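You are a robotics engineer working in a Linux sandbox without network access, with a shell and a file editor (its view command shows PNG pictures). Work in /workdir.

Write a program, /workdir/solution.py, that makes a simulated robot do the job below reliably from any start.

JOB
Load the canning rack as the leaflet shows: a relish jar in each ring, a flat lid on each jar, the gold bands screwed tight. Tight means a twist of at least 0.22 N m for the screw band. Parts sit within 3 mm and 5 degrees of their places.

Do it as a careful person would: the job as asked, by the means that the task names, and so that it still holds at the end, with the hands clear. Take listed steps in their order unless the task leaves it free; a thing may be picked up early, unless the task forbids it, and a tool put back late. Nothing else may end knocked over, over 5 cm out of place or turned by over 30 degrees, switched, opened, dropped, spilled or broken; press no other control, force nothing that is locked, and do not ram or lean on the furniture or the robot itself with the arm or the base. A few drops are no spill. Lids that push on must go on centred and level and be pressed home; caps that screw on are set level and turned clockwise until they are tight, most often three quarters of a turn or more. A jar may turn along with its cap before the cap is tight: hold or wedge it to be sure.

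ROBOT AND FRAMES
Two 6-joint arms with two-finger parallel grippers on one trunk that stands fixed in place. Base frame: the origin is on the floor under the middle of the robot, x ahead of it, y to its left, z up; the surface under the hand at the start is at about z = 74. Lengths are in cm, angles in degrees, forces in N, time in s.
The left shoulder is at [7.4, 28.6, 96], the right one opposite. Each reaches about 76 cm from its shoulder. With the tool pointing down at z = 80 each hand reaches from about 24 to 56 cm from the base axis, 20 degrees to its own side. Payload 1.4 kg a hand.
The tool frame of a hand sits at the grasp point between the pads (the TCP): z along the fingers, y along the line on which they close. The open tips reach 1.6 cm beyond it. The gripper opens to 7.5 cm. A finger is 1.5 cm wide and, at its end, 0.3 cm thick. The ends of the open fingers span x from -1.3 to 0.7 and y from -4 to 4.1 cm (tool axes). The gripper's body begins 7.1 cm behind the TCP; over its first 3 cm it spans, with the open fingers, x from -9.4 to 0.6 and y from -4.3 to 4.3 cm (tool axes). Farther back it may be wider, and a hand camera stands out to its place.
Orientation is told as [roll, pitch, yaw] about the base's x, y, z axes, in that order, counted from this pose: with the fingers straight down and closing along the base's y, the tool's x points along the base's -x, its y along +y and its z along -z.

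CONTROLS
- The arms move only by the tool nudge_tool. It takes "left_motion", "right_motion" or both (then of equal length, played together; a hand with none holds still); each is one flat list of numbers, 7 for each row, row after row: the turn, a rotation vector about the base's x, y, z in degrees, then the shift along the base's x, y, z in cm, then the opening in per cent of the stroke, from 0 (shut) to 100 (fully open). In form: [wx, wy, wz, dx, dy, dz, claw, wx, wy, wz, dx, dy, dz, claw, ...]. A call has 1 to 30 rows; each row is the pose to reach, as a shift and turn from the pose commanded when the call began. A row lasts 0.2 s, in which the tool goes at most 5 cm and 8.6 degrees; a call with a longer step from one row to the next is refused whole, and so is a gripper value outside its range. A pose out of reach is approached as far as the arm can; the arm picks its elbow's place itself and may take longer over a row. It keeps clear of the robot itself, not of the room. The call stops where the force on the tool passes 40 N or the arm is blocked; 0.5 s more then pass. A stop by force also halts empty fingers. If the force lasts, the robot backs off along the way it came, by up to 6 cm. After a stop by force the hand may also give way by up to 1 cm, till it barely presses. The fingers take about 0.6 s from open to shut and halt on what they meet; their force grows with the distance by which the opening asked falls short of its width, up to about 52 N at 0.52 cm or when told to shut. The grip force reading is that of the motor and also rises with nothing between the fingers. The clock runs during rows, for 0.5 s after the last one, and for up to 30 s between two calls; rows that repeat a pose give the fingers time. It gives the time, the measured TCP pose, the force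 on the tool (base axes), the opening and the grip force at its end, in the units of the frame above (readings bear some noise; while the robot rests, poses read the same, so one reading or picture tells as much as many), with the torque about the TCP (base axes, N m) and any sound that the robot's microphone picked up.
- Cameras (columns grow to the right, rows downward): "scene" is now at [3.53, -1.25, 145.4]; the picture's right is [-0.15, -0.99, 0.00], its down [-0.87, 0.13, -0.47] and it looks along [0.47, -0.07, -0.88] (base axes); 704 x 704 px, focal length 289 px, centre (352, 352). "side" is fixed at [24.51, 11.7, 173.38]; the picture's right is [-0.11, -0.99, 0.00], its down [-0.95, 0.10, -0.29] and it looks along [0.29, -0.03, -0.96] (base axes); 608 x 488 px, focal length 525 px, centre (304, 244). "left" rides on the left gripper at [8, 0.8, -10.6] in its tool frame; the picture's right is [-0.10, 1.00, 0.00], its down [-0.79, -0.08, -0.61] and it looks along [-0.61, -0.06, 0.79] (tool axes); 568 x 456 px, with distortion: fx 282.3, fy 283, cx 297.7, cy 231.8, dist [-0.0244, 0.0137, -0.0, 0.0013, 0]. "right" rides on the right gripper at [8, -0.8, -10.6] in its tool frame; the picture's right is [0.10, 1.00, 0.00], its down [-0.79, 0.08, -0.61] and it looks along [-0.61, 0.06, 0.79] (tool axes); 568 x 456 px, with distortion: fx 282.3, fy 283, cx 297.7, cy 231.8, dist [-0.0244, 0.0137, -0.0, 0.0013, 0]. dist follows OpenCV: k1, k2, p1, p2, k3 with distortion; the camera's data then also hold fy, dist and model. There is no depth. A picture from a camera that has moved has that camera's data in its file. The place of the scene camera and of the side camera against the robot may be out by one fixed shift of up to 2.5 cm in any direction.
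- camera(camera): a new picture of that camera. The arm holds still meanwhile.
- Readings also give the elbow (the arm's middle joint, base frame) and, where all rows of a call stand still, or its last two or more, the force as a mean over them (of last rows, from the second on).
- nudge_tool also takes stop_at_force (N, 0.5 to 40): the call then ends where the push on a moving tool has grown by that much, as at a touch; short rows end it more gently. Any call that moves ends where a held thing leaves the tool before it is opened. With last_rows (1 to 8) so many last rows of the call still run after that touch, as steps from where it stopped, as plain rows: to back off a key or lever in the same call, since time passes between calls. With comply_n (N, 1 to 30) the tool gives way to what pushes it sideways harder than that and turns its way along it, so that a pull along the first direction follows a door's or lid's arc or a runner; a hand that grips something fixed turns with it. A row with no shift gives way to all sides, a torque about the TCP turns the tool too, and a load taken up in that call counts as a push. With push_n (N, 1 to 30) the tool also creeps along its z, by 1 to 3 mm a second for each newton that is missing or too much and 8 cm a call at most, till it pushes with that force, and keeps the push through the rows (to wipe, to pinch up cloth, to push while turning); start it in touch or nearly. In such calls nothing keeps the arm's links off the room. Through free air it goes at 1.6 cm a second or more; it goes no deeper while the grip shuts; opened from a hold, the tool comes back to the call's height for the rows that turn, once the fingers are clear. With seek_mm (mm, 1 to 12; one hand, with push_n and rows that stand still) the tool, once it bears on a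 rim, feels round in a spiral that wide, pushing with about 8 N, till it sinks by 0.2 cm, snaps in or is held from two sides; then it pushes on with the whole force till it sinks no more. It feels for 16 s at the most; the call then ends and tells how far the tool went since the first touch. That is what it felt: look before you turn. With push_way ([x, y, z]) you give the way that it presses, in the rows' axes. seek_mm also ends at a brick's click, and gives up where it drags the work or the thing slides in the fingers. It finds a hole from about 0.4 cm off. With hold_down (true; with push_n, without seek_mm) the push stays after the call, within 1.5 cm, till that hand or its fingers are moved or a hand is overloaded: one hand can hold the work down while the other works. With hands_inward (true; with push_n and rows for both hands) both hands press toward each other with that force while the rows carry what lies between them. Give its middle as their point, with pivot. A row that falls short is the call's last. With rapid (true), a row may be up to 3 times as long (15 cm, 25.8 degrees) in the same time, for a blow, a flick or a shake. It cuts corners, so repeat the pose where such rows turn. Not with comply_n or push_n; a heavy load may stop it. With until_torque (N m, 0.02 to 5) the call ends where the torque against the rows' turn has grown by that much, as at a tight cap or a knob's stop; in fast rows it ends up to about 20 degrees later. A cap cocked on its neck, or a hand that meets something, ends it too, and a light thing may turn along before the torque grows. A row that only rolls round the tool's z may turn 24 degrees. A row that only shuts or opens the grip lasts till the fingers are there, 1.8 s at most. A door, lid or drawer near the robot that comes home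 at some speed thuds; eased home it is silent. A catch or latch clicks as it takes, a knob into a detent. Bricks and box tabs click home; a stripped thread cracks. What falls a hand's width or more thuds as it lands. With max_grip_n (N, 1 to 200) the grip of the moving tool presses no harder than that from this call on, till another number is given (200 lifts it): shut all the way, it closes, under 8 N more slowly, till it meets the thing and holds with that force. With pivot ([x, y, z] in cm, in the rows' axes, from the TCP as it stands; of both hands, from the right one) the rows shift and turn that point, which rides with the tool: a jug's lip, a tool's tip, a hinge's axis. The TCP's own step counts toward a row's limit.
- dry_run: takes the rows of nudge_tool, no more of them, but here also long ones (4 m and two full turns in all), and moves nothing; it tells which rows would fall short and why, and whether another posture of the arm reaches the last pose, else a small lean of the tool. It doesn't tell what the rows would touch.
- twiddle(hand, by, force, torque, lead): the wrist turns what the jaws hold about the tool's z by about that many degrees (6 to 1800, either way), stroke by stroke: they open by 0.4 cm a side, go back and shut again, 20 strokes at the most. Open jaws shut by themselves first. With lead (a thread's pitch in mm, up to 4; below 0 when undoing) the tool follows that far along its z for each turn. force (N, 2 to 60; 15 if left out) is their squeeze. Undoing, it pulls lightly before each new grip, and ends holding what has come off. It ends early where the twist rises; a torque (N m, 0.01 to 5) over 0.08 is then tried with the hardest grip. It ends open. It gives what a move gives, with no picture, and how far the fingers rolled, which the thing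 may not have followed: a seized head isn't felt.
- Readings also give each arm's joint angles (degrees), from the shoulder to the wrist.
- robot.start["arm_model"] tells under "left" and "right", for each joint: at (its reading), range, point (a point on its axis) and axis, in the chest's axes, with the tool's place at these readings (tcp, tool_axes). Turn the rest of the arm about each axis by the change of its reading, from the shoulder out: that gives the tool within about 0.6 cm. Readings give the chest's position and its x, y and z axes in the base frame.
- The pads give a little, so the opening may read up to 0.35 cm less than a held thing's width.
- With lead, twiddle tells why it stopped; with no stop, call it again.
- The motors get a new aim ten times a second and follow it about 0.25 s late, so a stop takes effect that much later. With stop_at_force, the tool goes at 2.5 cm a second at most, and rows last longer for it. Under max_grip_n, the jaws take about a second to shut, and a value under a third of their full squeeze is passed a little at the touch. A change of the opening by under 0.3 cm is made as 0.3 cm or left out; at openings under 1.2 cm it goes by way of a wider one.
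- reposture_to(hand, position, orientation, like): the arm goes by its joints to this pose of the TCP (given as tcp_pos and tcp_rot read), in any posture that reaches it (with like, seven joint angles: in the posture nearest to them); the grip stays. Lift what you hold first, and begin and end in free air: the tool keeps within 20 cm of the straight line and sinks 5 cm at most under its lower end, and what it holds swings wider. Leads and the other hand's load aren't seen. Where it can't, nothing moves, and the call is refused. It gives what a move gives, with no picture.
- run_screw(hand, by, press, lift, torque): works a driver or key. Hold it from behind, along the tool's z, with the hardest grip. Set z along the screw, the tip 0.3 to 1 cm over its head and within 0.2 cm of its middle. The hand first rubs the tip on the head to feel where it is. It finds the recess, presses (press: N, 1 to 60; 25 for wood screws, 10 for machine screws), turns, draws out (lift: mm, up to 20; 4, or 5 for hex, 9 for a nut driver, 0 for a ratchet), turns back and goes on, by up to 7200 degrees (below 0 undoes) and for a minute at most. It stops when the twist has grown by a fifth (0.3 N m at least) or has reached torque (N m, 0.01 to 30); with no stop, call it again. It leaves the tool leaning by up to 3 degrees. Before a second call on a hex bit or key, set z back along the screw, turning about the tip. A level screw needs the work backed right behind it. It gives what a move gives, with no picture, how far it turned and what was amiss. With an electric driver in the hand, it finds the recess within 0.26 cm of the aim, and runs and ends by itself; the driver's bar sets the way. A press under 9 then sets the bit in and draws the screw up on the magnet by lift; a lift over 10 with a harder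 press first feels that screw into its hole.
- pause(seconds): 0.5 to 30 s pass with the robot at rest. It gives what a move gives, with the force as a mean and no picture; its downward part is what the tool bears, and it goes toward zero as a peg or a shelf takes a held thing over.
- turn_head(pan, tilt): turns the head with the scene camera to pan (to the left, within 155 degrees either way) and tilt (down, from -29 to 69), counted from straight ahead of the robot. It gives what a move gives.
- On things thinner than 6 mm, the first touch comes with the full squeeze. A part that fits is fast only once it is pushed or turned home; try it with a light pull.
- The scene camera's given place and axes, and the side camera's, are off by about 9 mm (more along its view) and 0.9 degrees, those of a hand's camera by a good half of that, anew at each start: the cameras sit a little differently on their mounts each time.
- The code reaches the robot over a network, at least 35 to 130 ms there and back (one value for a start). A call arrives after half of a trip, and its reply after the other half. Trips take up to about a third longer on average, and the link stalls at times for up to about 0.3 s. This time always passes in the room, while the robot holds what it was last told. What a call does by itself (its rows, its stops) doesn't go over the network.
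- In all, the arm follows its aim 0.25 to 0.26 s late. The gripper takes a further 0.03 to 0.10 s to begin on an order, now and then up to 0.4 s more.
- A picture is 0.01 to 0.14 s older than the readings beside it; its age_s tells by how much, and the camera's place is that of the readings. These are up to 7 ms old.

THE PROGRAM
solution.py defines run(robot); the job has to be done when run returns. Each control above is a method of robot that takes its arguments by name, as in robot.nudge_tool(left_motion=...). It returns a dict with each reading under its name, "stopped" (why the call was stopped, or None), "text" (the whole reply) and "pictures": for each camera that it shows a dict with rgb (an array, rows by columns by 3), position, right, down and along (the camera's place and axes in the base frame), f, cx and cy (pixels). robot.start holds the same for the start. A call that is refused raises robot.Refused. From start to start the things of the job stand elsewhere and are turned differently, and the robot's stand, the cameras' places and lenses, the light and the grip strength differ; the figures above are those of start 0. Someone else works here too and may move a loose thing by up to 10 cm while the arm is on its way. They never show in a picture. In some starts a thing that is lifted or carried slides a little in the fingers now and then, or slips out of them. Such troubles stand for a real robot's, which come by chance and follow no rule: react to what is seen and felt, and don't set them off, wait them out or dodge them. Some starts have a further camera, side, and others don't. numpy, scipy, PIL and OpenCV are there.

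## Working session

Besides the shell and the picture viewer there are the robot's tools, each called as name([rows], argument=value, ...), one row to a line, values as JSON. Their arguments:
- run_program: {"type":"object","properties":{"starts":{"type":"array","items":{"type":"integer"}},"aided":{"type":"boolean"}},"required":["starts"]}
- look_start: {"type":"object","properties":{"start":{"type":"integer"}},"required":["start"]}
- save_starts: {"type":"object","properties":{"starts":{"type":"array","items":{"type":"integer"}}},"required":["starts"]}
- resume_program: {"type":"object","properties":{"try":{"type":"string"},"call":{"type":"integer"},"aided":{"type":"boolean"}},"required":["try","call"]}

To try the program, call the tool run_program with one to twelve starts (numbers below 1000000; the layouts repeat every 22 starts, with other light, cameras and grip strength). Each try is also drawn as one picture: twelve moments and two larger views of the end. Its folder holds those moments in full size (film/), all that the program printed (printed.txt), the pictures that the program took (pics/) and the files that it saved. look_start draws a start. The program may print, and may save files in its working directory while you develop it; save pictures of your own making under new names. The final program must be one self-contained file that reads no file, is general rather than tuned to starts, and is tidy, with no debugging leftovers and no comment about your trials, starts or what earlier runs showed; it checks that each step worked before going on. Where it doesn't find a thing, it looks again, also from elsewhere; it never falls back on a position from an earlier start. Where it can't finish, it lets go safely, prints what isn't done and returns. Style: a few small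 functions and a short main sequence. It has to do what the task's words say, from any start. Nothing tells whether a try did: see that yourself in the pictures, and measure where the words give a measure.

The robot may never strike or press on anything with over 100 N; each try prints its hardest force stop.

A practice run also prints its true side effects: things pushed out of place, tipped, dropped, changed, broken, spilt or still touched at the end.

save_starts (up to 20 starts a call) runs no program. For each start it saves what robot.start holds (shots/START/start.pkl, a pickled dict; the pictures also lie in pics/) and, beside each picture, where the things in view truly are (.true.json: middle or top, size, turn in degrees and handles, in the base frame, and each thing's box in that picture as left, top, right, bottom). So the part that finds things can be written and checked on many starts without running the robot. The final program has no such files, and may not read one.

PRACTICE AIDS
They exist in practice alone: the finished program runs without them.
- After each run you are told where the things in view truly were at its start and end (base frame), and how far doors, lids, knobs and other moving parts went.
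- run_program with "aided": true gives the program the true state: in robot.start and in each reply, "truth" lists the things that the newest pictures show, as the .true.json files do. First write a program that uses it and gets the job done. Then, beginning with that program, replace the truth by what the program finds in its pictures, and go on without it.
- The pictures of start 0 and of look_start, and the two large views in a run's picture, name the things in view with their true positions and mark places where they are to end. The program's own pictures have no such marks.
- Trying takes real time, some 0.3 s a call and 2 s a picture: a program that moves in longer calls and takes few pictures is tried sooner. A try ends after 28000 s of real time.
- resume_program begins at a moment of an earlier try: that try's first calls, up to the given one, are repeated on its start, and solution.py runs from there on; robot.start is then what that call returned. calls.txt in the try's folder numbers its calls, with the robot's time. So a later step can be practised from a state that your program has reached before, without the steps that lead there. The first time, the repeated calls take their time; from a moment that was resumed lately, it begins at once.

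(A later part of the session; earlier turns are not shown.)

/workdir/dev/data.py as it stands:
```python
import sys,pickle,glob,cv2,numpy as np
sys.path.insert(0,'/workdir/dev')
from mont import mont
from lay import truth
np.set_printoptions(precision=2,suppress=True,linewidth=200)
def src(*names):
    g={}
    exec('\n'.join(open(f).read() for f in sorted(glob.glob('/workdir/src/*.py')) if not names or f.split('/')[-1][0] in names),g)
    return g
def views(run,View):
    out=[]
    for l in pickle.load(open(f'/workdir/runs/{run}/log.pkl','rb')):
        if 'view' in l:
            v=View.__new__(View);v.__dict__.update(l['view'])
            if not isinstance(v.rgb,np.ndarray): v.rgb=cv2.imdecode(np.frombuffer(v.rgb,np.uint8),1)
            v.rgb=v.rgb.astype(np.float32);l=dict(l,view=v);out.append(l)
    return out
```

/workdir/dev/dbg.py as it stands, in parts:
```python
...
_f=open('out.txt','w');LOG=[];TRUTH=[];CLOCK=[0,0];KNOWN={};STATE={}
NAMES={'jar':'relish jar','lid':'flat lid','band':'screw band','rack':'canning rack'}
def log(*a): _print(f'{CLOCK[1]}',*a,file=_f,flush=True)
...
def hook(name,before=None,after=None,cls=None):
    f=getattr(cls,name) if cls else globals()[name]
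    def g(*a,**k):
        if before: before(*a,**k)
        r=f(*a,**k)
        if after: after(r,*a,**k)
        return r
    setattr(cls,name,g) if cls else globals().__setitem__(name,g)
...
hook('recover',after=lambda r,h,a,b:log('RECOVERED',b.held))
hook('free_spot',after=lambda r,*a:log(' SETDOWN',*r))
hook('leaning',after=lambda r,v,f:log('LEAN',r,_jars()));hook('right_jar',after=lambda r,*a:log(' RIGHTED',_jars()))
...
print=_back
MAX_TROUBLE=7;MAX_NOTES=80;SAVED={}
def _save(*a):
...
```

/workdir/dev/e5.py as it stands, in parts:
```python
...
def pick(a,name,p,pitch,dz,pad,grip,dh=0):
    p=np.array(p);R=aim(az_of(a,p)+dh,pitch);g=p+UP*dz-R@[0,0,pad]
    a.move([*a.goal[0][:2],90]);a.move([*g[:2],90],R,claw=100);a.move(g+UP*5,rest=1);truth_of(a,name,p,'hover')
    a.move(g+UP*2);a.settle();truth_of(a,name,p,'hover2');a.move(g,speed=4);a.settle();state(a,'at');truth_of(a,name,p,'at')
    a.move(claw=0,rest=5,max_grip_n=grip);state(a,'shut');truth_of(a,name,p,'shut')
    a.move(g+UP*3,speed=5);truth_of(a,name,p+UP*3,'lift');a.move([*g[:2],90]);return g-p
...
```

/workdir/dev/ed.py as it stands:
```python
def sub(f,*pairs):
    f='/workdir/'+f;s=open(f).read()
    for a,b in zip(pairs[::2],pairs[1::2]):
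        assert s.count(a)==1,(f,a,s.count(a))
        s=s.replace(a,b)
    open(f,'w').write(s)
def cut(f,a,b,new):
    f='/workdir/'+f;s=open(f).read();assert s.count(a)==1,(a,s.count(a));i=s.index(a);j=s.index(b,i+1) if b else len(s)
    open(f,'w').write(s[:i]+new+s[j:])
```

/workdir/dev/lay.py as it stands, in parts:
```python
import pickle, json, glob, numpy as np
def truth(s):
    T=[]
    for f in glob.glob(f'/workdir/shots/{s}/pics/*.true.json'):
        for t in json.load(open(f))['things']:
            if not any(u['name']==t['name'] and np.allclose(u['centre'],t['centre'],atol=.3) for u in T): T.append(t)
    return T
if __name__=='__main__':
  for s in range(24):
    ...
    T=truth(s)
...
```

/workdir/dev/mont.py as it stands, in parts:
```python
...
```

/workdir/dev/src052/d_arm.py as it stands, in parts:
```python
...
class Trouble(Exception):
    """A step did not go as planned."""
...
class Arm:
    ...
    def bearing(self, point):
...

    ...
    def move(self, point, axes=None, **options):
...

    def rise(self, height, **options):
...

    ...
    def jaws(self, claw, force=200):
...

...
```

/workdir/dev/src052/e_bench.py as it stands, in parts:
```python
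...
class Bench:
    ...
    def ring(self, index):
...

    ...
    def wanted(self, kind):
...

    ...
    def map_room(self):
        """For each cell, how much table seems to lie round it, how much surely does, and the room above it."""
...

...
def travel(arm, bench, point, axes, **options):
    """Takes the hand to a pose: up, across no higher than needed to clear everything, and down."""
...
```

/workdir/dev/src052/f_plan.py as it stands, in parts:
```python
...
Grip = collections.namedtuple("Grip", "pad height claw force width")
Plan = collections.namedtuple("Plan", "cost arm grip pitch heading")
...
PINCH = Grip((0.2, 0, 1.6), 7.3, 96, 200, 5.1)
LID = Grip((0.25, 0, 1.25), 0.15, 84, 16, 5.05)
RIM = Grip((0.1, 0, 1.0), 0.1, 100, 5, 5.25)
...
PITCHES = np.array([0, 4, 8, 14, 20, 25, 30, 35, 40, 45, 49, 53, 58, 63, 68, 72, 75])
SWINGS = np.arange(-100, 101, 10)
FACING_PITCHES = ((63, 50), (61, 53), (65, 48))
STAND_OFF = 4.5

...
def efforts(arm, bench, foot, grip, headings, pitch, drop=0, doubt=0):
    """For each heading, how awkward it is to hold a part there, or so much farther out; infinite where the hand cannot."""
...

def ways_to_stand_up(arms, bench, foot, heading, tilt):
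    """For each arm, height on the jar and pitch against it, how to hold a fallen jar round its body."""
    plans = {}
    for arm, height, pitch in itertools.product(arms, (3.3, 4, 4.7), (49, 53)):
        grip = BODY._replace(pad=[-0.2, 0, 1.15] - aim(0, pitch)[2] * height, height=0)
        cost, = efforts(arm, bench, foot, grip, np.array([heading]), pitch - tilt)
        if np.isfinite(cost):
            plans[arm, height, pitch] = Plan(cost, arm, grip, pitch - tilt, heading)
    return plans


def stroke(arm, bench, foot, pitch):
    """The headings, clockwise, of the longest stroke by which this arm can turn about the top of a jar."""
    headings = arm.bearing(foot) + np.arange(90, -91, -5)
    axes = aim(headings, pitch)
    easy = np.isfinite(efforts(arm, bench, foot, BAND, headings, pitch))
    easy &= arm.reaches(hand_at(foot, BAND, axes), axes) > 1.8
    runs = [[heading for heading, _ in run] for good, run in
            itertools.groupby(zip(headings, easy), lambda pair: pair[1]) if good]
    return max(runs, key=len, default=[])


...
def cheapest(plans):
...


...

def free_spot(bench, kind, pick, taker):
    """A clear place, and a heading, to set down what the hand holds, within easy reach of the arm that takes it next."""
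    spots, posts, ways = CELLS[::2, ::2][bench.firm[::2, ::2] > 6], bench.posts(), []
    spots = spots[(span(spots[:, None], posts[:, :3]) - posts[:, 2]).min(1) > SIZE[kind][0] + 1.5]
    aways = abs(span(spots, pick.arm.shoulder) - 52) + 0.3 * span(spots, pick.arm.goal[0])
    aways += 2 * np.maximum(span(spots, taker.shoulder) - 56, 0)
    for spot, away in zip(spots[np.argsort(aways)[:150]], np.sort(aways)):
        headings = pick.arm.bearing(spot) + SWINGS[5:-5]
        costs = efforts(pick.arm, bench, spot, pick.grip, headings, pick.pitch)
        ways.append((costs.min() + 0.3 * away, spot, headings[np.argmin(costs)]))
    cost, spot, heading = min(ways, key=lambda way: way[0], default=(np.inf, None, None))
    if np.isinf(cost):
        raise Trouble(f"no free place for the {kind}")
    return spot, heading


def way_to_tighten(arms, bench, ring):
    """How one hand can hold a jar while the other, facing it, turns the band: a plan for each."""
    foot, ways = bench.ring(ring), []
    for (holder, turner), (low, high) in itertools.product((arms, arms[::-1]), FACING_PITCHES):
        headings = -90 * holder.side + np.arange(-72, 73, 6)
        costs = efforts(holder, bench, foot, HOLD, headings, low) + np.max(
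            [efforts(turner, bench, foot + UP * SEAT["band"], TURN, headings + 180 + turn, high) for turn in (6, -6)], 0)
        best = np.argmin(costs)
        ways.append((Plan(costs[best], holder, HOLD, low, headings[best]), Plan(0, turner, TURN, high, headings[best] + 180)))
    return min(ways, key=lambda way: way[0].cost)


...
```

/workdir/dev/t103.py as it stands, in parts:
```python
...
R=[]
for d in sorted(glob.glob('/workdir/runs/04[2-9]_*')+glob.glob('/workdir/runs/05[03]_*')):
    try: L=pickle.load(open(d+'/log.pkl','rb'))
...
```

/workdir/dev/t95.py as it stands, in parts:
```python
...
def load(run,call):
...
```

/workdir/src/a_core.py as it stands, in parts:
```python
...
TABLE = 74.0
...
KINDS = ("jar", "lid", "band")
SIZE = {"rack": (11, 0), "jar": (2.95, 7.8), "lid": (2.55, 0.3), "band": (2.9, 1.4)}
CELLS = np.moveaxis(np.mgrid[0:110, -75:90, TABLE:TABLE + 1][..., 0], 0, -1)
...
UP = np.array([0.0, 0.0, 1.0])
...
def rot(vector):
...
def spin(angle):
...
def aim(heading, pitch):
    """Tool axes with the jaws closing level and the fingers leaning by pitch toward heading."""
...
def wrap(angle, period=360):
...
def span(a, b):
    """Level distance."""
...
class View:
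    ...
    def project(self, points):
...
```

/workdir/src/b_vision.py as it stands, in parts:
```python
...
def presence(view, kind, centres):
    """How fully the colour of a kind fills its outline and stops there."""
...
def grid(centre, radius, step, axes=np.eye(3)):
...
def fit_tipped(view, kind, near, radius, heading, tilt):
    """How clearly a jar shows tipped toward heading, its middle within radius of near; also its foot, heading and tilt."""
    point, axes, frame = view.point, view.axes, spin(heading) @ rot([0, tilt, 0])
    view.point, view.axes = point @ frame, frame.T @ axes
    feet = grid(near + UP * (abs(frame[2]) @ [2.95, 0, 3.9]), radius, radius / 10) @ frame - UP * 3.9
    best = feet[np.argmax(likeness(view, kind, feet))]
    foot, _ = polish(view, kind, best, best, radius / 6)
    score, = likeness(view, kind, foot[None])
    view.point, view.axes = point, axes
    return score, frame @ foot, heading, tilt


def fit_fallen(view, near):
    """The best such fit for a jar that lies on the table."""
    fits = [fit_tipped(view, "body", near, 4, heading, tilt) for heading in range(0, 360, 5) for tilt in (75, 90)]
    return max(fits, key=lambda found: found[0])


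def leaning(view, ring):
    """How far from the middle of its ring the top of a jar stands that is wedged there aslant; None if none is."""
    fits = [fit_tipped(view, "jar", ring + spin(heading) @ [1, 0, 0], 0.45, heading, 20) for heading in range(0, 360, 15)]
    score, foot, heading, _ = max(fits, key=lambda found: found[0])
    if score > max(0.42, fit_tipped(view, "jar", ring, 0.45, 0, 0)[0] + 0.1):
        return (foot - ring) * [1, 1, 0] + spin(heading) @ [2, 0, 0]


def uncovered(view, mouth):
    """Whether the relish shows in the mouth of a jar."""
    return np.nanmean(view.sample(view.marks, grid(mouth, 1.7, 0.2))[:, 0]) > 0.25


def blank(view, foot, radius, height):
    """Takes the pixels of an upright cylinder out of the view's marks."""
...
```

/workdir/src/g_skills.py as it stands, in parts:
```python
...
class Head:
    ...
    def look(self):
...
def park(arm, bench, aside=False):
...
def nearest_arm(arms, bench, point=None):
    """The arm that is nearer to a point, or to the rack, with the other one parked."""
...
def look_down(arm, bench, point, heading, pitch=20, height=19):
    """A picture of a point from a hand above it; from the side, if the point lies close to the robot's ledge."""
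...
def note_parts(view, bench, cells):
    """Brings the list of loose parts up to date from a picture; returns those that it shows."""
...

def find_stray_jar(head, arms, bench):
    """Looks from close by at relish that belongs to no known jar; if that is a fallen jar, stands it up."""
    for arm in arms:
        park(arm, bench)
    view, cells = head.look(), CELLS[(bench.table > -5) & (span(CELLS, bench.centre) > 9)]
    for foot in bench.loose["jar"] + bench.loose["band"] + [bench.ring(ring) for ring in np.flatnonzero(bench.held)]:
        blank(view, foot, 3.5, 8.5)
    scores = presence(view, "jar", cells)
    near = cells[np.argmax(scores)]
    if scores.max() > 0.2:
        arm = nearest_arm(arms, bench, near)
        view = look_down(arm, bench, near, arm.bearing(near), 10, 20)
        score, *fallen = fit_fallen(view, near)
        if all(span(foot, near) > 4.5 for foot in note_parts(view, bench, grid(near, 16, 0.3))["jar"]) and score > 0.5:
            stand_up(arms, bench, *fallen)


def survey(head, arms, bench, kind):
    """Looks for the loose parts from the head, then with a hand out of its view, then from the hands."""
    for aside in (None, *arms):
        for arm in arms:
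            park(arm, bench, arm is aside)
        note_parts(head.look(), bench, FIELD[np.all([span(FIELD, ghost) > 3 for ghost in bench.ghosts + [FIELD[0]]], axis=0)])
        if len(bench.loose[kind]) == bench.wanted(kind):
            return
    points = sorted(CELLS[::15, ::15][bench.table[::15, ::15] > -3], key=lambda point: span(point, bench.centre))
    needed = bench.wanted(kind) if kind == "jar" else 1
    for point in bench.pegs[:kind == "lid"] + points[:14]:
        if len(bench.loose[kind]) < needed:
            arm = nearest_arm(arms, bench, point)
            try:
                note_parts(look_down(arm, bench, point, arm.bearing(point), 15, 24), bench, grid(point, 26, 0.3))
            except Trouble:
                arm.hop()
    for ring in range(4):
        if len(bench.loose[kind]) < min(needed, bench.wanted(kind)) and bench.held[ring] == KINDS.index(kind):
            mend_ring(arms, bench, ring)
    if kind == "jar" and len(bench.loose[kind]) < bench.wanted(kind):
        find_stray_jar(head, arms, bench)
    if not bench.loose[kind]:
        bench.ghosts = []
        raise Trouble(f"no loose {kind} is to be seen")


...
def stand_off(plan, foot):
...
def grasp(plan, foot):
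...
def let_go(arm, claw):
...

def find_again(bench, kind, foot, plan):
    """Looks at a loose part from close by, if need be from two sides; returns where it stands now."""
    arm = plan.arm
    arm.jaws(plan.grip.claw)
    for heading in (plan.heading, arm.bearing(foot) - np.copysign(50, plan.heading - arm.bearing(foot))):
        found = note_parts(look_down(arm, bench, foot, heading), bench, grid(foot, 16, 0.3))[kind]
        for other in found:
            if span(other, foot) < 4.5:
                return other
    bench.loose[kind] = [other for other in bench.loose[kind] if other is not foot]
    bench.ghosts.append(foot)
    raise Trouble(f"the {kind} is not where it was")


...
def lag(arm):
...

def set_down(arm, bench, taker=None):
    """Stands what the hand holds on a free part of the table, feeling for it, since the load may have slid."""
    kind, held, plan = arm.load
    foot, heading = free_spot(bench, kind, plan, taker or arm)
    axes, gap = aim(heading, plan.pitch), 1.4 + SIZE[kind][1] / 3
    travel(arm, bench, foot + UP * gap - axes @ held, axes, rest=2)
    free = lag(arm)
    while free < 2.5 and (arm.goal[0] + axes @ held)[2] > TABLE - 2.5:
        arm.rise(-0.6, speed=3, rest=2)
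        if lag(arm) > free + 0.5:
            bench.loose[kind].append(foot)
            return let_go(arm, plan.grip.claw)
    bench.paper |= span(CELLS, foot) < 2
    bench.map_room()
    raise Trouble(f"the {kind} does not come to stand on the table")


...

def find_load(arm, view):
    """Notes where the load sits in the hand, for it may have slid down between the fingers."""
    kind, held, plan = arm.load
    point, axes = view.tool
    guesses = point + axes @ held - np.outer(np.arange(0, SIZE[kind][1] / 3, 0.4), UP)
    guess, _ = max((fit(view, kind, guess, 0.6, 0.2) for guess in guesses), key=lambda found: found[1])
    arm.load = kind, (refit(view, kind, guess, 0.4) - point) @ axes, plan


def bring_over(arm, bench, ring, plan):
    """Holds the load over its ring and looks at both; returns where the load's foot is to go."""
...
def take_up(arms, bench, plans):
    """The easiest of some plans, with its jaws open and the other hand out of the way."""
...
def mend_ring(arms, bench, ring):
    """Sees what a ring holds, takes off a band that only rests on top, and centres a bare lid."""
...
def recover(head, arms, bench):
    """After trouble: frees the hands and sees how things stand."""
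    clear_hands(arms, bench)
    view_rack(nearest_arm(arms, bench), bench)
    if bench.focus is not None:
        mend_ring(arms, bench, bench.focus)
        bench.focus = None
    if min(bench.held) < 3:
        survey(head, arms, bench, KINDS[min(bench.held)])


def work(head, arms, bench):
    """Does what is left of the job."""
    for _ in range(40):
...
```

```bash
cd /workdir/dev; python3 - <<'E'
from ed import *
sub('src/b_vision.py','''its middle within radius of near; also its foot, heading and tilt."""''','''its middle within radius of near; also that middle."""''')
sub('src/b_vision.py','''    return score, frame @ foot, heading, tilt
''','''    return score, frame @ (foot + UP * 3.9), heading, tilt
''')
cut('src/b_vision.py','def fit_fallen(view, near):','def uncovered(','''def fit_fallen(view, near):
    """The middle, the heading of the mouth and the tilt of a jar that lies on the table about near; None if none does."""
    if fit_tipped(view, "body", near, 2.5, 0, 0)[0] < 0.65:
        fits = [fit_tipped(view, "body", near, 4, heading, tilt) for heading in range(0, 360, 5) for tilt in (75, 90)]
        score, middle, heading, tilt = max(fits, key=lambda found: found[0])
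        if score > max(0.6, fit_tipped(view, "body", np.r_[middle[:2], TABLE], 4, 0, 0)[0] + 0.1):
            return middle, heading, tilt


def leaning(view, ring):
    """How far from the middle of its ring the top of a jar stands that is wedged there aslant; None if none is."""
    fits = [fit_tipped(view, "jar", ring + spin(heading) @ [1, 0, 0], 0.45, heading, 20) for heading in range(0, 360, 15)]
    score, middle, heading, _ = max(fits, key=lambda found: found[0])
    if score > max(0.42, fit_tipped(view, "jar", ring, 0.45, 0, 0)[0] + 0.1):
        return (middle - ring) * [1, 1, 0] + spin(heading) @ [0.67, 0, 0]


''')
sub('src/f_plan.py','''LID = Grip(''','''LYING = Grip((-0.2, 0, 1.15), 2.95, 100, 200, 5.82)
LID = Grip(''')
sub('src/f_plan.py','''STAND_OFF = 4.5''','''RAISING_PITCHES = np.array([49, 53, 58])
STAND_OFF = 4.5''')
cut('src/f_plan.py','def ways_to_stand_up(','def stroke(','''def ways_to_lift(arms, bench, foot, headings, pitches):
    """For each arm and pitch, the easiest of these headings to hold a fallen jar across its body."""
    plans = {}
    for arm, pitch in itertools.product(arms, pitches):
        costs = efforts(arm, bench, foot, LYING, headings, pitch) + abs(wrap(headings - headings[0], 180)) / 5
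        if np.isfinite(costs.min()):
            plans[arm, pitch] = Plan(costs.min(), arm, LYING, pitch, headings[np.argmin(costs)])
    return plans


''')
cut('src/f_plan.py','def free_spot(','def way_to_tighten(','''def clear_spots(bench, radius):
    spots, posts = CELLS[::2, ::2][bench.firm[::2, ::2] > 6], bench.posts()
    return spots[(span(spots[:, None], posts[:, :3]) - posts[:, 2]).min(1) > radius]


def best_spot(ways, kind):
    cost, spot, heading = min(ways, key=lambda way: way[0], default=(np.inf, None, None))
    if np.isinf(cost):
        raise Trouble(f"no free place for the {kind}")
    return spot, heading


def free_spot(bench, kind, pick, taker):
    """A clear place, and a heading, to set down what the hand holds, within easy reach of the arm that takes it next."""
    spots, ways = clear_spots(bench, SIZE[kind][0] + 1.5), []
    aways = abs(span(spots, pick.arm.shoulder) - 52) + 0.3 * span(spots, pick.arm.goal[0])
    aways += 2 * np.maximum(span(spots, taker.shoulder) - 56, 0)
    for spot, away in zip(spots[np.argsort(aways)[:150]], np.sort(aways)):
        headings = pick.arm.bearing(spot) + SWINGS[5:-5]
        costs = efforts(pick.arm, bench, spot, pick.grip, headings, pick.pitch)
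        ways.append((costs.min() + 0.3 * away, spot, headings[np.argmin(costs)]))
    return best_spot(ways, kind)


def spot_to_lay(bench, pick, flip):
    """The same for a fallen jar, whose mouth points so far from the hand's heading, so that it can be stood up there."""
    arm, ways = pick.arm, []
    for spot in clear_spots(bench, 5.5):
        if span(spot, arm.shoulder) < 48:
            headings = arm.bearing(spot) + SWINGS
            costs = efforts(arm, bench, spot, LYING, headings, pick.pitch)
            for miss in (-10, 10):
                costs += efforts(arm, bench, spot, LYING, headings + flip + miss, RAISING_PITCHES[1] - 90)
            ways.append((costs.min() + 0.05 * span(spot, arm.goal[0]), spot, headings[np.argmin(costs)]))
    return best_spot(ways, "fallen jar")


''')
cut('src/g_skills.py','def find_stray_jar(','def survey(','''def find_stray_jar(head, arms, bench):
    """Looks from close by at relish that belongs to no known jar."""
    for arm in arms:
        park(arm, bench)
    view, cells = head.look(), CELLS[(bench.table > -5) & (span(CELLS, bench.centre) > 9)]
    for foot in bench.loose["jar"] + bench.loose["band"] + [bench.ring(ring) for ring in np.flatnonzero(bench.held)]:
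        blank(view, foot, 3.5, 8.5)
    scores = presence(view, "jar", cells)
    if scores.max() > 0.2:
        raise_if_fallen(arms, bench, cells[np.argmax(scores)])


''')
cut('src/g_skills.py','def set_down(','def find_load(','''def put_down(arm, bench, foot, heading):
    """Stands what the hand holds on the table, feeling for it, since the load may have slid."""
    kind, held, plan = arm.load
    axes, gap = aim(heading, plan.pitch), 1.4 + SIZE[kind][1] / 3
    travel(arm, bench, foot + UP * gap - axes @ held, axes, rest=2)
    free = lag(arm)
    while free < 2.5 and (arm.goal[0] + axes @ held)[2] > TABLE - 2.5:
        arm.rise(-0.6, speed=3, rest=2)
        if lag(arm) > free + 0.5:
            bench.loose[kind].append(foot)
            return let_go(arm, plan.grip.claw)
    bench.paper |= span(CELLS, foot) < 2
    bench.map_room()
    raise Trouble(f"the {kind} does not come to stand on the table")


def set_down(arm, bench, taker=None):
    kind, _, plan = arm.load
    put_down(arm, bench, *free_spot(bench, kind, plan, taker or arm))


def stand_up(arms, bench, middle, heading, tilt):
    """Picks up a fallen jar and sets it down upright; where no hand can, lays it anew so that one can."""
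    foot, skews = middle - UP * LYING.height, np.add.outer([0, 180], [0, 10, -10, 20, -20]).ravel()
    raising = ways_to_lift(arms, bench, foot, heading + skews[:3], RAISING_PITCHES - tilt)
    plan = take_up(arms, bench, raising or ways_to_lift(arms, bench, foot, heading + skews, PITCHES))
    arm, lifted = plan.arm, plan._replace(grip=LYING._replace(height=3.9), pitch=plan.pitch + tilt) if raising else plan
    travel(arm, bench, *stand_off(plan, foot), rest=2)
    grasp(plan, foot)
    arm.load = "jar", LYING.pad - aim(0, lifted.pitch)[2] * lifted.grip.height, lifted
    point, axes = arm.goal
    arm.rise(2, speed=5)
    if raising:
        arm.move(point + spin(heading) @ [4, 0, 8], speed=5)
        set_down(arm, bench)
    else:
        put_down(arm, bench, *spot_to_lay(bench, plan, 180 * (abs(plan.heading - heading) > 90)))


def raise_if_fallen(arms, bench, near):
    """Looks at a jar from close by, and goes on at it till it stands."""
    for _ in range(4):
        arm = nearest_arm(arms, bench, near)
        arm.jaws(100)
        view = look_down(arm, bench, near, arm.bearing(near), 10, 20)
        fallen = fit_fallen(view, near)
        note_parts(view, bench, grid(near, 16, 0.3))
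        if not fallen:
            return
        bench.loose["jar"] = [foot for foot in bench.loose["jar"] if span(foot, fallen[0]) > 5]
        stand_up(arms, bench, *fallen)
        near = bench.loose["jar"][-1]


''')
sub('src/g_skills.py','''        survey(head, arms, bench, KINDS[min(bench.held)])

''','''        survey(head, arms, bench, KINDS[min(bench.held)])
    for foot in list(bench.loose["jar"]):
        raise_if_fallen(arms, bench, foot)

''')
sub('src/g_skills.py','''    points = sorted(CELLS[::15, ::15]''','''    if kind == "jar":
        find_stray_jar(head, arms, bench)
    points = sorted(CELLS[::15, ::15]''')
sub('src/g_skills.py','''    if kind == "jar" and len(bench.loose[kind]) < bench.wanted(kind):
        find_stray_jar(head, arms, bench)
''','')
E
sed -i "s/^hook('free_spot',/hook('spot_to_lay',after=lambda r,*a:log(' LAY',*r))\nhook('free_spot',/" dbg.py
cat > t104.py <<'E'
from t95 import *
arms,b=load('053_start234',47);b.loose['jar']=b.loose['jar'][1:]
print(b.loose['jar'])
skews=np.add.outer([0, 180], [0, 10, -10, 20, -20]).ravel();memo={}
for pos in ((30,30),(44,27),(57,24),(40,18),(65,25),(68,12)):
    row=''
    for h in range(-180,180,20):
        foot=np.array([*pos,TABLE])
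        w=ways_to_lift(arms,b,foot,h+skews[:3],RAISING_PITCHES-90)
        if w: row+='1';continue
        p=cheapest(ways_to_lift(arms,b,foot,h+skews,PITCHES).values())
        if not p.arm: row+='.';continue
        key=p.arm.name,p.pitch,180*(abs(p.heading-h)>90)
        if key not in memo:
            t=time.time()
            try: memo[key]=spot_to_lay(b,p,key[2]),round(time.time()-t,1)
            except Trouble: memo[key]=None
        row+='2' if memo[key] else 'x'
    print(pos,row)
for k in sorted(memo): print(k,memo[k])
E
cd ..; sh dev/build.sh; python3 dev/lint.py; cd dev; timeout 500 python3 t104.py
```

```text
1872 solution.py
unused ['run']
Arm unused []
Bench unused []
View unused []
Head unused []
long []
[array([37.89, 34.6 , 74.  ]), array([51.97, 36.05, 74.  ])]
(30, 30) 222111112222222222
(44, 27) 221111222222222222
(57, 24) 222222222222222222
(40, 18) 221111222221111222
(65, 25) 222....222xx....22
(68, 12) ..................
('left', np.int64(0), np.int64(180)) ((array([40., 13., 74.]), np.float64(-106.56505117707799)), 1.8)
('left', np.int64(4), np.int64(0)) ((array([34., 13., 74.]), np.float64(-121.26373169437743)), 2.0)
('left', np.int64(4), np.int64(180)) ((array([40., 13., 74.]), np.float64(-106.56505117707799)), 2.1)
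('left', np.int64(8), np.int64(0)) ((array([34., 13., 74.]), np.float64(-121.26373169437743)), 2.0)
('left', np.int64(8), np.int64(180)) ((array([40., 13., 74.]), np.float64(-106.56505117707799)), 2.4)
('left', np.int64(14), np.int64(0)) ((array([34., 13., 74.]), np.float64(-121.26373169437743)), 1.5)
('left', np.int64(14), np.int64(180)) ((array([40., 13., 74.]), np.float64(-106.56505117707799)), 2.0)
('left', np.int64(20), np.int64(0)) ((array([34., 13., 74.]), np.float64(-121.26373169437743)), 1.9)
('left', np.int64(20), np.int64(180)) ((array([40., 13., 74.]), np.float64(-106.56505117707799)), 2.1)
('left', np.int64(25), np.int64(0)) ((array([34., 13., 74.]), np.float64(58.73626830562257)), 1.7)
('left', np.int64(25), np.int64(180)) ((array([40., 13., 74.]), np.float64(-106.56505117707799)), 1.6)
('left', np.int64(40), np.int64(0)) ((array([34., 13., 74.]), np.float64(48.73626830562257)), 2.0)
('left', np.int64(40), np.int64(180)) ((array([40., 13., 74.]), np.float64(-106.56505117707799)), 2.2)
('left', np.int64(45), np.int64(0)) ((array([34., 13., 74.]), np.float64(48.73626830562257)), 2.2)
('left', np.int64(45), np.int64(180)) ((array([38., 11., 74.]), np.float64(-100.69972255081441)), 2.1)
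('left', np.int64(53), np.int64(0)) None
('left', np.int64(53), np.int64(180)) ((array([38.,  9., 74.]), np.float64(-103.27488798483492)), 2.2)
```

```bash
cd /workdir/dev; python3 - <<'E'
from ed import *
sub('src/g_skills.py','''    if kind == "jar":
        find_stray_jar(head, arms, bench)
    points = sorted(CELLS[::15, ::15]''','''    points = sorted(CELLS[::15, ::15]''')
sub('src/g_skills.py','''            mend_ring(arms, bench, ring)
    if not bench.loose[kind]:''','''            mend_ring(arms, bench, ring)
    if kind == "jar" and len(bench.loose[kind]) < bench.wanted(kind):
        find_stray_jar(head, arms, bench)
    if not bench.loose[kind]:''')
E
cat > t105.py <<'E'
from data import *
globals().update(src())
for d in sorted(glob.glob('/workdir/runs/04[2-9]_*')+glob.glob('/workdir/runs/05[03]_*')):
    try: L=views(d.split('/')[-1],View)
    except Exception: continue
    for l in L:
        if l['tag']!='find_again': continue
        J=[t for t in l['truth'] if t['name']=='relish jar'];v=l['view']
        for kind,guess,radius,doubt,foot,score in l['fits']:
            if kind=='jar' and radius==.8 and J and .15<score<.42:
                t=min(J,key=lambda t:span(np.array(t['centre']),foot));u=v.project(foot+UP*4)
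                if abs(u[0]-298)<90 and 30<u[1]<240:
                    r=fit_fallen(v,foot+[1,-.7,0]);print(d[-12:],l['call'],t['tilt'],round(score,2),r,flush=True)
E
(timeout 900 nice python3 t105.py > /tmp/t105.txt 2>&1 &); cd ..; sed -i 's/^MAX_TROUBLE=7;MAX_NOTES=80/MAX_TROUBLE=14;MAX_NOTES=160/' dev/dbg.py; sh dev/build.sh
```

```text
1872 solution.py
```

run_program(starts=[234], aided=true)

```text
start 234: the program ran to its end; ended at 1479 s after 738 calls; force stops 0; side effects: none; picture: runs/054_start234/film.png
truly, at the start (base frame, cm): canning rack middle [53.3, 5.5, 76.6], turned -90.0 degrees; relish jar middle [32.0, 10.2, 77.9], turned 21.0 degrees; flat lid middle [28.7, -17.4, 76.4], turned -80.0 degrees; relish jar middle [36.6, 34.3, 77.9], turned 100.0 degrees; flat lid middle [30.2, -25.8, 76.4], turned -80.0 degrees; relish jar middle [50.9, 35.8, 77.9], turned -11.0 degrees; flat lid middle [37.0, -15.9, 76.4], turned -80.0 degrees; relish jar middle [54.3, 23.6, 77.9], turned 87.0 degrees; flat lid middle [38.5, -24.3, 76.4], turned -80.0 degrees; screw band middle [47.8, -11.2, 74.7], turned -97.0 degrees; screw band middle [34.9, -4.5, 74.7], turned 26.0 degrees; screw band middle [59.4, -30.3, 74.7], turned -46.0 degrees; screw band middle [49.3, -23.3, 74.7], turned -12.0 degrees; peg board middle [33.6, -20.8, 75.1], turned -80.0 degrees; white pizza box lid flap middle [42.5, -36.9, 74.1], turned to 0.0 degrees (shut 90.0, open 0.0); white pizza box left lid wing middle [32.4, -47.2, 74.1], turned to 0.0 degrees (shut 90.0, open 0.0)
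truly, at the end (base frame, cm): canning rack middle [54.2, 5.3, 76.6], turned -91.0 degrees; relish jar middle [49.6, 10.4, 78.7], turned -119.0 degrees; flat lid middle [59.1, 0.3, 82.6], turned 150.0 degrees; relish jar middle [49.3, 0.7, 78.7], turned -106.0 degrees; flat lid middle [49.5, 10.3, 82.6], turned -81.0 degrees; relish jar middle [59.0, 10.0, 78.7], turned 42.0 degrees; flat lid middle [58.9, 10.0, 82.6], turned 107.0 degrees; relish jar middle [59.0, 0.4, 78.7], turned -146.0 degrees; flat lid middle [49.3, 0.7, 82.6], turned -175.0 degrees; screw band middle [59.0, 10.0, 82.2], turned -32.0 degrees; screw band middle [59.0, 0.4, 82.2], turned 142.0 degrees; screw band middle [49.6, 10.4, 82.2], turned 151.0 degrees; screw band middle [49.3, 0.7, 82.2], turned 145.0 degrees; peg board middle [33.6, -20.8, 75.1], turned -80.0 degrees; white pizza box left lid wing middle [32.4, -47.2, 74.1], turned to 0.0 degrees (shut 90.0, open 0.0); white pizza box lid flap middle [42.5, -36.9, 74.1], turned to 0.0 degrees (shut 90.0, open 0.0)
truly, parts that move: white pizza box lid flap turns from 90 (shut) to 0 (open) degrees: 0 at the start, 0 to 0 on the way, 0 at the end; white pizza box left lid wing turns from 90 (shut) to 0 (open) degrees: 0 at the start, 0 to 0 on the way, 0 at the end; white pizza box lid turns from 90 (shut) to 0 (open) degrees: 0 at the start, 0 to 0 on the way, 0 at the end; white pizza box right lid wing turns from 90 (shut) to 0 (open) degrees: 0 at the start, 0 to 0 on the way, 0 at the end
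```

```bash
cd /workdir; cat /tmp/t105.txt | cut -c1-120; grep -a "TROUBLE\|LEAN\|RIGHTED\|READ\|FALLEN\|STAND\|STOOD\|take_up\|GAVEUP\|LAY" runs/054_start234/out.txt | cut -c1-200 | head -40
```

```text
/042_start56 61 0 0.23 None
/042_start65 71 0 0.41 None
/043_start71 49 0 0.41 None
/043_start76 32 0 0.37 None
/043_start76 49 0 0.35 None
/043_start85 61 0 0.42 None
/043_start85 86 0 0.42 None
/043_start85 108 0 0.42 None
046_start100 48 0 0.2 None
/046_start98 32 0 0.34 None
/046_start98 49 0 0.37 None
048_start100 47 0 0.23 None
048_start107 34 0 0.39 None
/048_start56 49 0 0.26 None
/048_start94 34 0 0.42 None
049_start201 128 0 0.26 None
049_start207 65 0 0.31 (array([45.01, 38.34, 78.11]), 200, 75)
049_start210 48 0 0.28 None
049_start216 47 0 0.21 None
050_start206 32 0 0.4 None
050_start208 32 0 0.42 None
050_start214 32 0 0.32 None
050_start215 46 0 0.3 None
050_start215 75 0 0.29 None
053_start234 98 90 0.21 (array([45.86, 29.25, 76.69]), 175, 90)
053_start234 190 90 0.19 (array([58.75, 24.35, 76.74]), 165, 90)
54 TROUBLE the left arm stopped: stopped in row 7 (left hand): the held thing left the tool; the commanded pose is now the measured one @ ['work', 'load_next', 'seat_jar', 'bring_over', 'travel', 'fol
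64 LEAN None [([32.0, 10.2, 77.9], 0, 21.0), ([38.4, 27.0, 77.9], 0, 98.0), ([50.9, 35.8, 77.9], 0, -11.0), ([58.1, 0.7, 78.7], 0, 65.0)]
64 READ 3 (0, None)  rack [53.3  5.5] -90
69 FALLEN [33.63 10.63 73.99] None
72 FALLEN [51.85 35.9  74.  ] None
75 FALLEN [39.55 27.27 74.  ] None
368 TROUBLE the band is not where it should be @ ['work', 'load_next', 'pick_up', 'refit']
659  take_up l p20 h-24 c0.0
669  take_up l p20 h-33 c0.0
679  take_up l p40 h-28 c1.0
690  take_up l p40 h-50 c1.4
706  take_up l p20 h-23 c0.0
718  take_up l p40 h-28 c1.0
```

```bash
cd /workdir/dev; pkill -f t105.py; cat > t106.py <<'E'
from data import *
globals().update(src())
ims=[]
for run,call in (('049_start207',65),('053_start234',98),('053_start234',190),('053_start234',206),('053_start234',242)):
  for l in views(run,View):
    if l['call']==call and l['tag']=='find_again':
        v=l['view'];foot=min((f for f in l['fits'] if f[0]=='jar'),key=lambda f:f[5])[4];near=foot+[1,-.7,0]
        fits=[fit_tipped(v,"body",near,4,h,t) for h in range(0,360,5) for t in (75,90)];f=max(fits,key=lambda f:f[0])
        print(run,call,f,'upright',round(fit_tipped(v,"body",np.r_[f[1][:2],TABLE],4,0,0)[0],2),'jar',round(fit_tipped(v,"jar",np.r_[f[1][:2],TABLE],1,*f[2:])[0],2))
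        if call==65: cv2.imwrite('/workdir/view/a.png',np.clip(v.rgb[...,::-1]*1.2,0,255).astype(np.uint8))
E
python3 t106.py
```

```text
049_start207 65 (np.float64(0.6627711290472267), array([45.01, 38.34, 78.11]), 200, 75) upright 0.52 jar 0.49
053_start234 98 (np.float64(0.7765571986120241), array([45.86, 29.25, 76.69]), 175, 90) upright 0.52 jar 0.8
053_start234 190 (np.float64(0.6784815134839355), array([58.75, 24.35, 76.74]), 165, 90) upright 0.46 jar 0.7
053_start234 206 (np.float64(0.8174511978368941), array([58.44, 24.56, 77.03]), 170, 90) upright 0.27 jar 0.74
053_start234 242 (np.float64(0.8040954874425537), array([58.63, 24.7 , 77.36]), 160, 75) upright 0.25 jar 0.65
```

View /workdir/view/a.png

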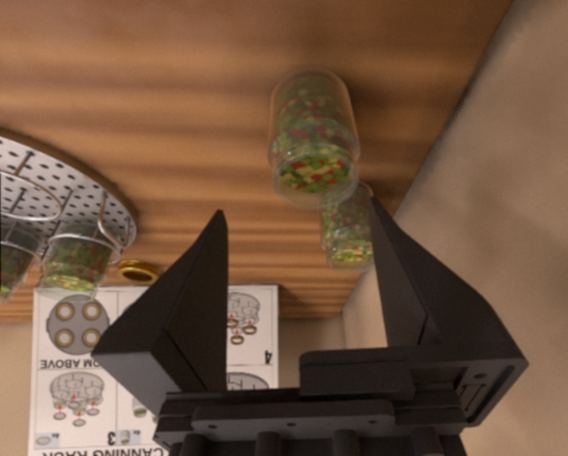

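```bash
cd /workdir/dev; python3 - <<'E'
from ed import *
cut('src/g_skills.py','def raise_if_fallen(','def find_load(','''def find_fallen(arm, bench, near):
    """How a jar lies about near, if it shows as fallen from straight above and from one side as well."""
    fits = []
    for swing in (0, 50, -50):
        view = look_down(arm, bench, near, arm.bearing(near) + swing * arm.side, 10, 20)
        fits.append(fit_fallen(view, near))
        note_parts(view, bench, grid(near, 16, 0.3))
        if not fits[0] or swing and fits[-1]:
            return fits[0]


def raise_if_fallen(arms, bench, near):
    """Looks at a jar from close by, and goes on at it till it stands."""
    for _ in range(4):
        arm = nearest_arm(arms, bench, near)
        arm.jaws(100)
        fallen = find_fallen(arm, bench, near)
        if not fallen:
            return
        bench.loose["jar"] = [foot for foot in bench.loose["jar"] if span(foot, fallen[0]) > 5]
        stand_up(arms, bench, *fallen)
        near = bench.loose["jar"][-1]


''')
E
cat > x7.py <<'E'

# deliberate drops, to practise the recoveries
_seat_jar=seat_jar;DROPS=[0];MAX_TROUBLE=9
def seat_jar(arm,bench,ring,plan):
    rng=np.random.default_rng(int(abs(bench.home[0][0])*1000)+DROPS[0]);DROPS[0]+=1
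    way=spin(rng.uniform(0,360))@[1,0,0]
    if DROPS[0]==1:
        near=max(way*s for s in(1,))*1 if 0 else way
        point,axes=arm.goal;point=point+UP*4+(arm.shoulder-point)*[1,1,0]*np.clip(1-46/span(point,arm.shoulder),0,1)*(span(point,bench.centre)>99)
        log('DROP topple',way);arm.move(point,speed=6)
        if span(point,arm.shoulder)>60: return _seat_jar(arm,bench,ring,plan)
        try: arm.move(point,rot(way*38)@axes,speed=6,rest=2)
        except Trouble: pass
    elif DROPS[0] in(2,3):
        bring_over(arm,bench,ring,plan);d=rng.uniform(.7,2.2);log('DROP ring',ring,way*d)
        point,axes=arm.goal;arm.move(point+way*d-UP*.8,speed=4,rest=2)
    else: return _seat_jar(arm,bench,ring,plan)
    arm.jaws(100);arm.load=None
    raise Trouble('dropped')
_load_next=load_next
def load_next(head,arms,bench):
    if min(bench.held)>0 or CLOCK[1]>420: raise SystemError('enough')
    return _load_next(head,arms,bench)
hook('recover',before=lambda h,a,b:CLOCK[1]>420 and (_ for _ in ()).throw(SystemError('enough')))
E
cd ..; sh dev/build.sh dev/x7.py; python3 -c "import solution"; rm -f out.txt
```

```text
1905 solution.py
```

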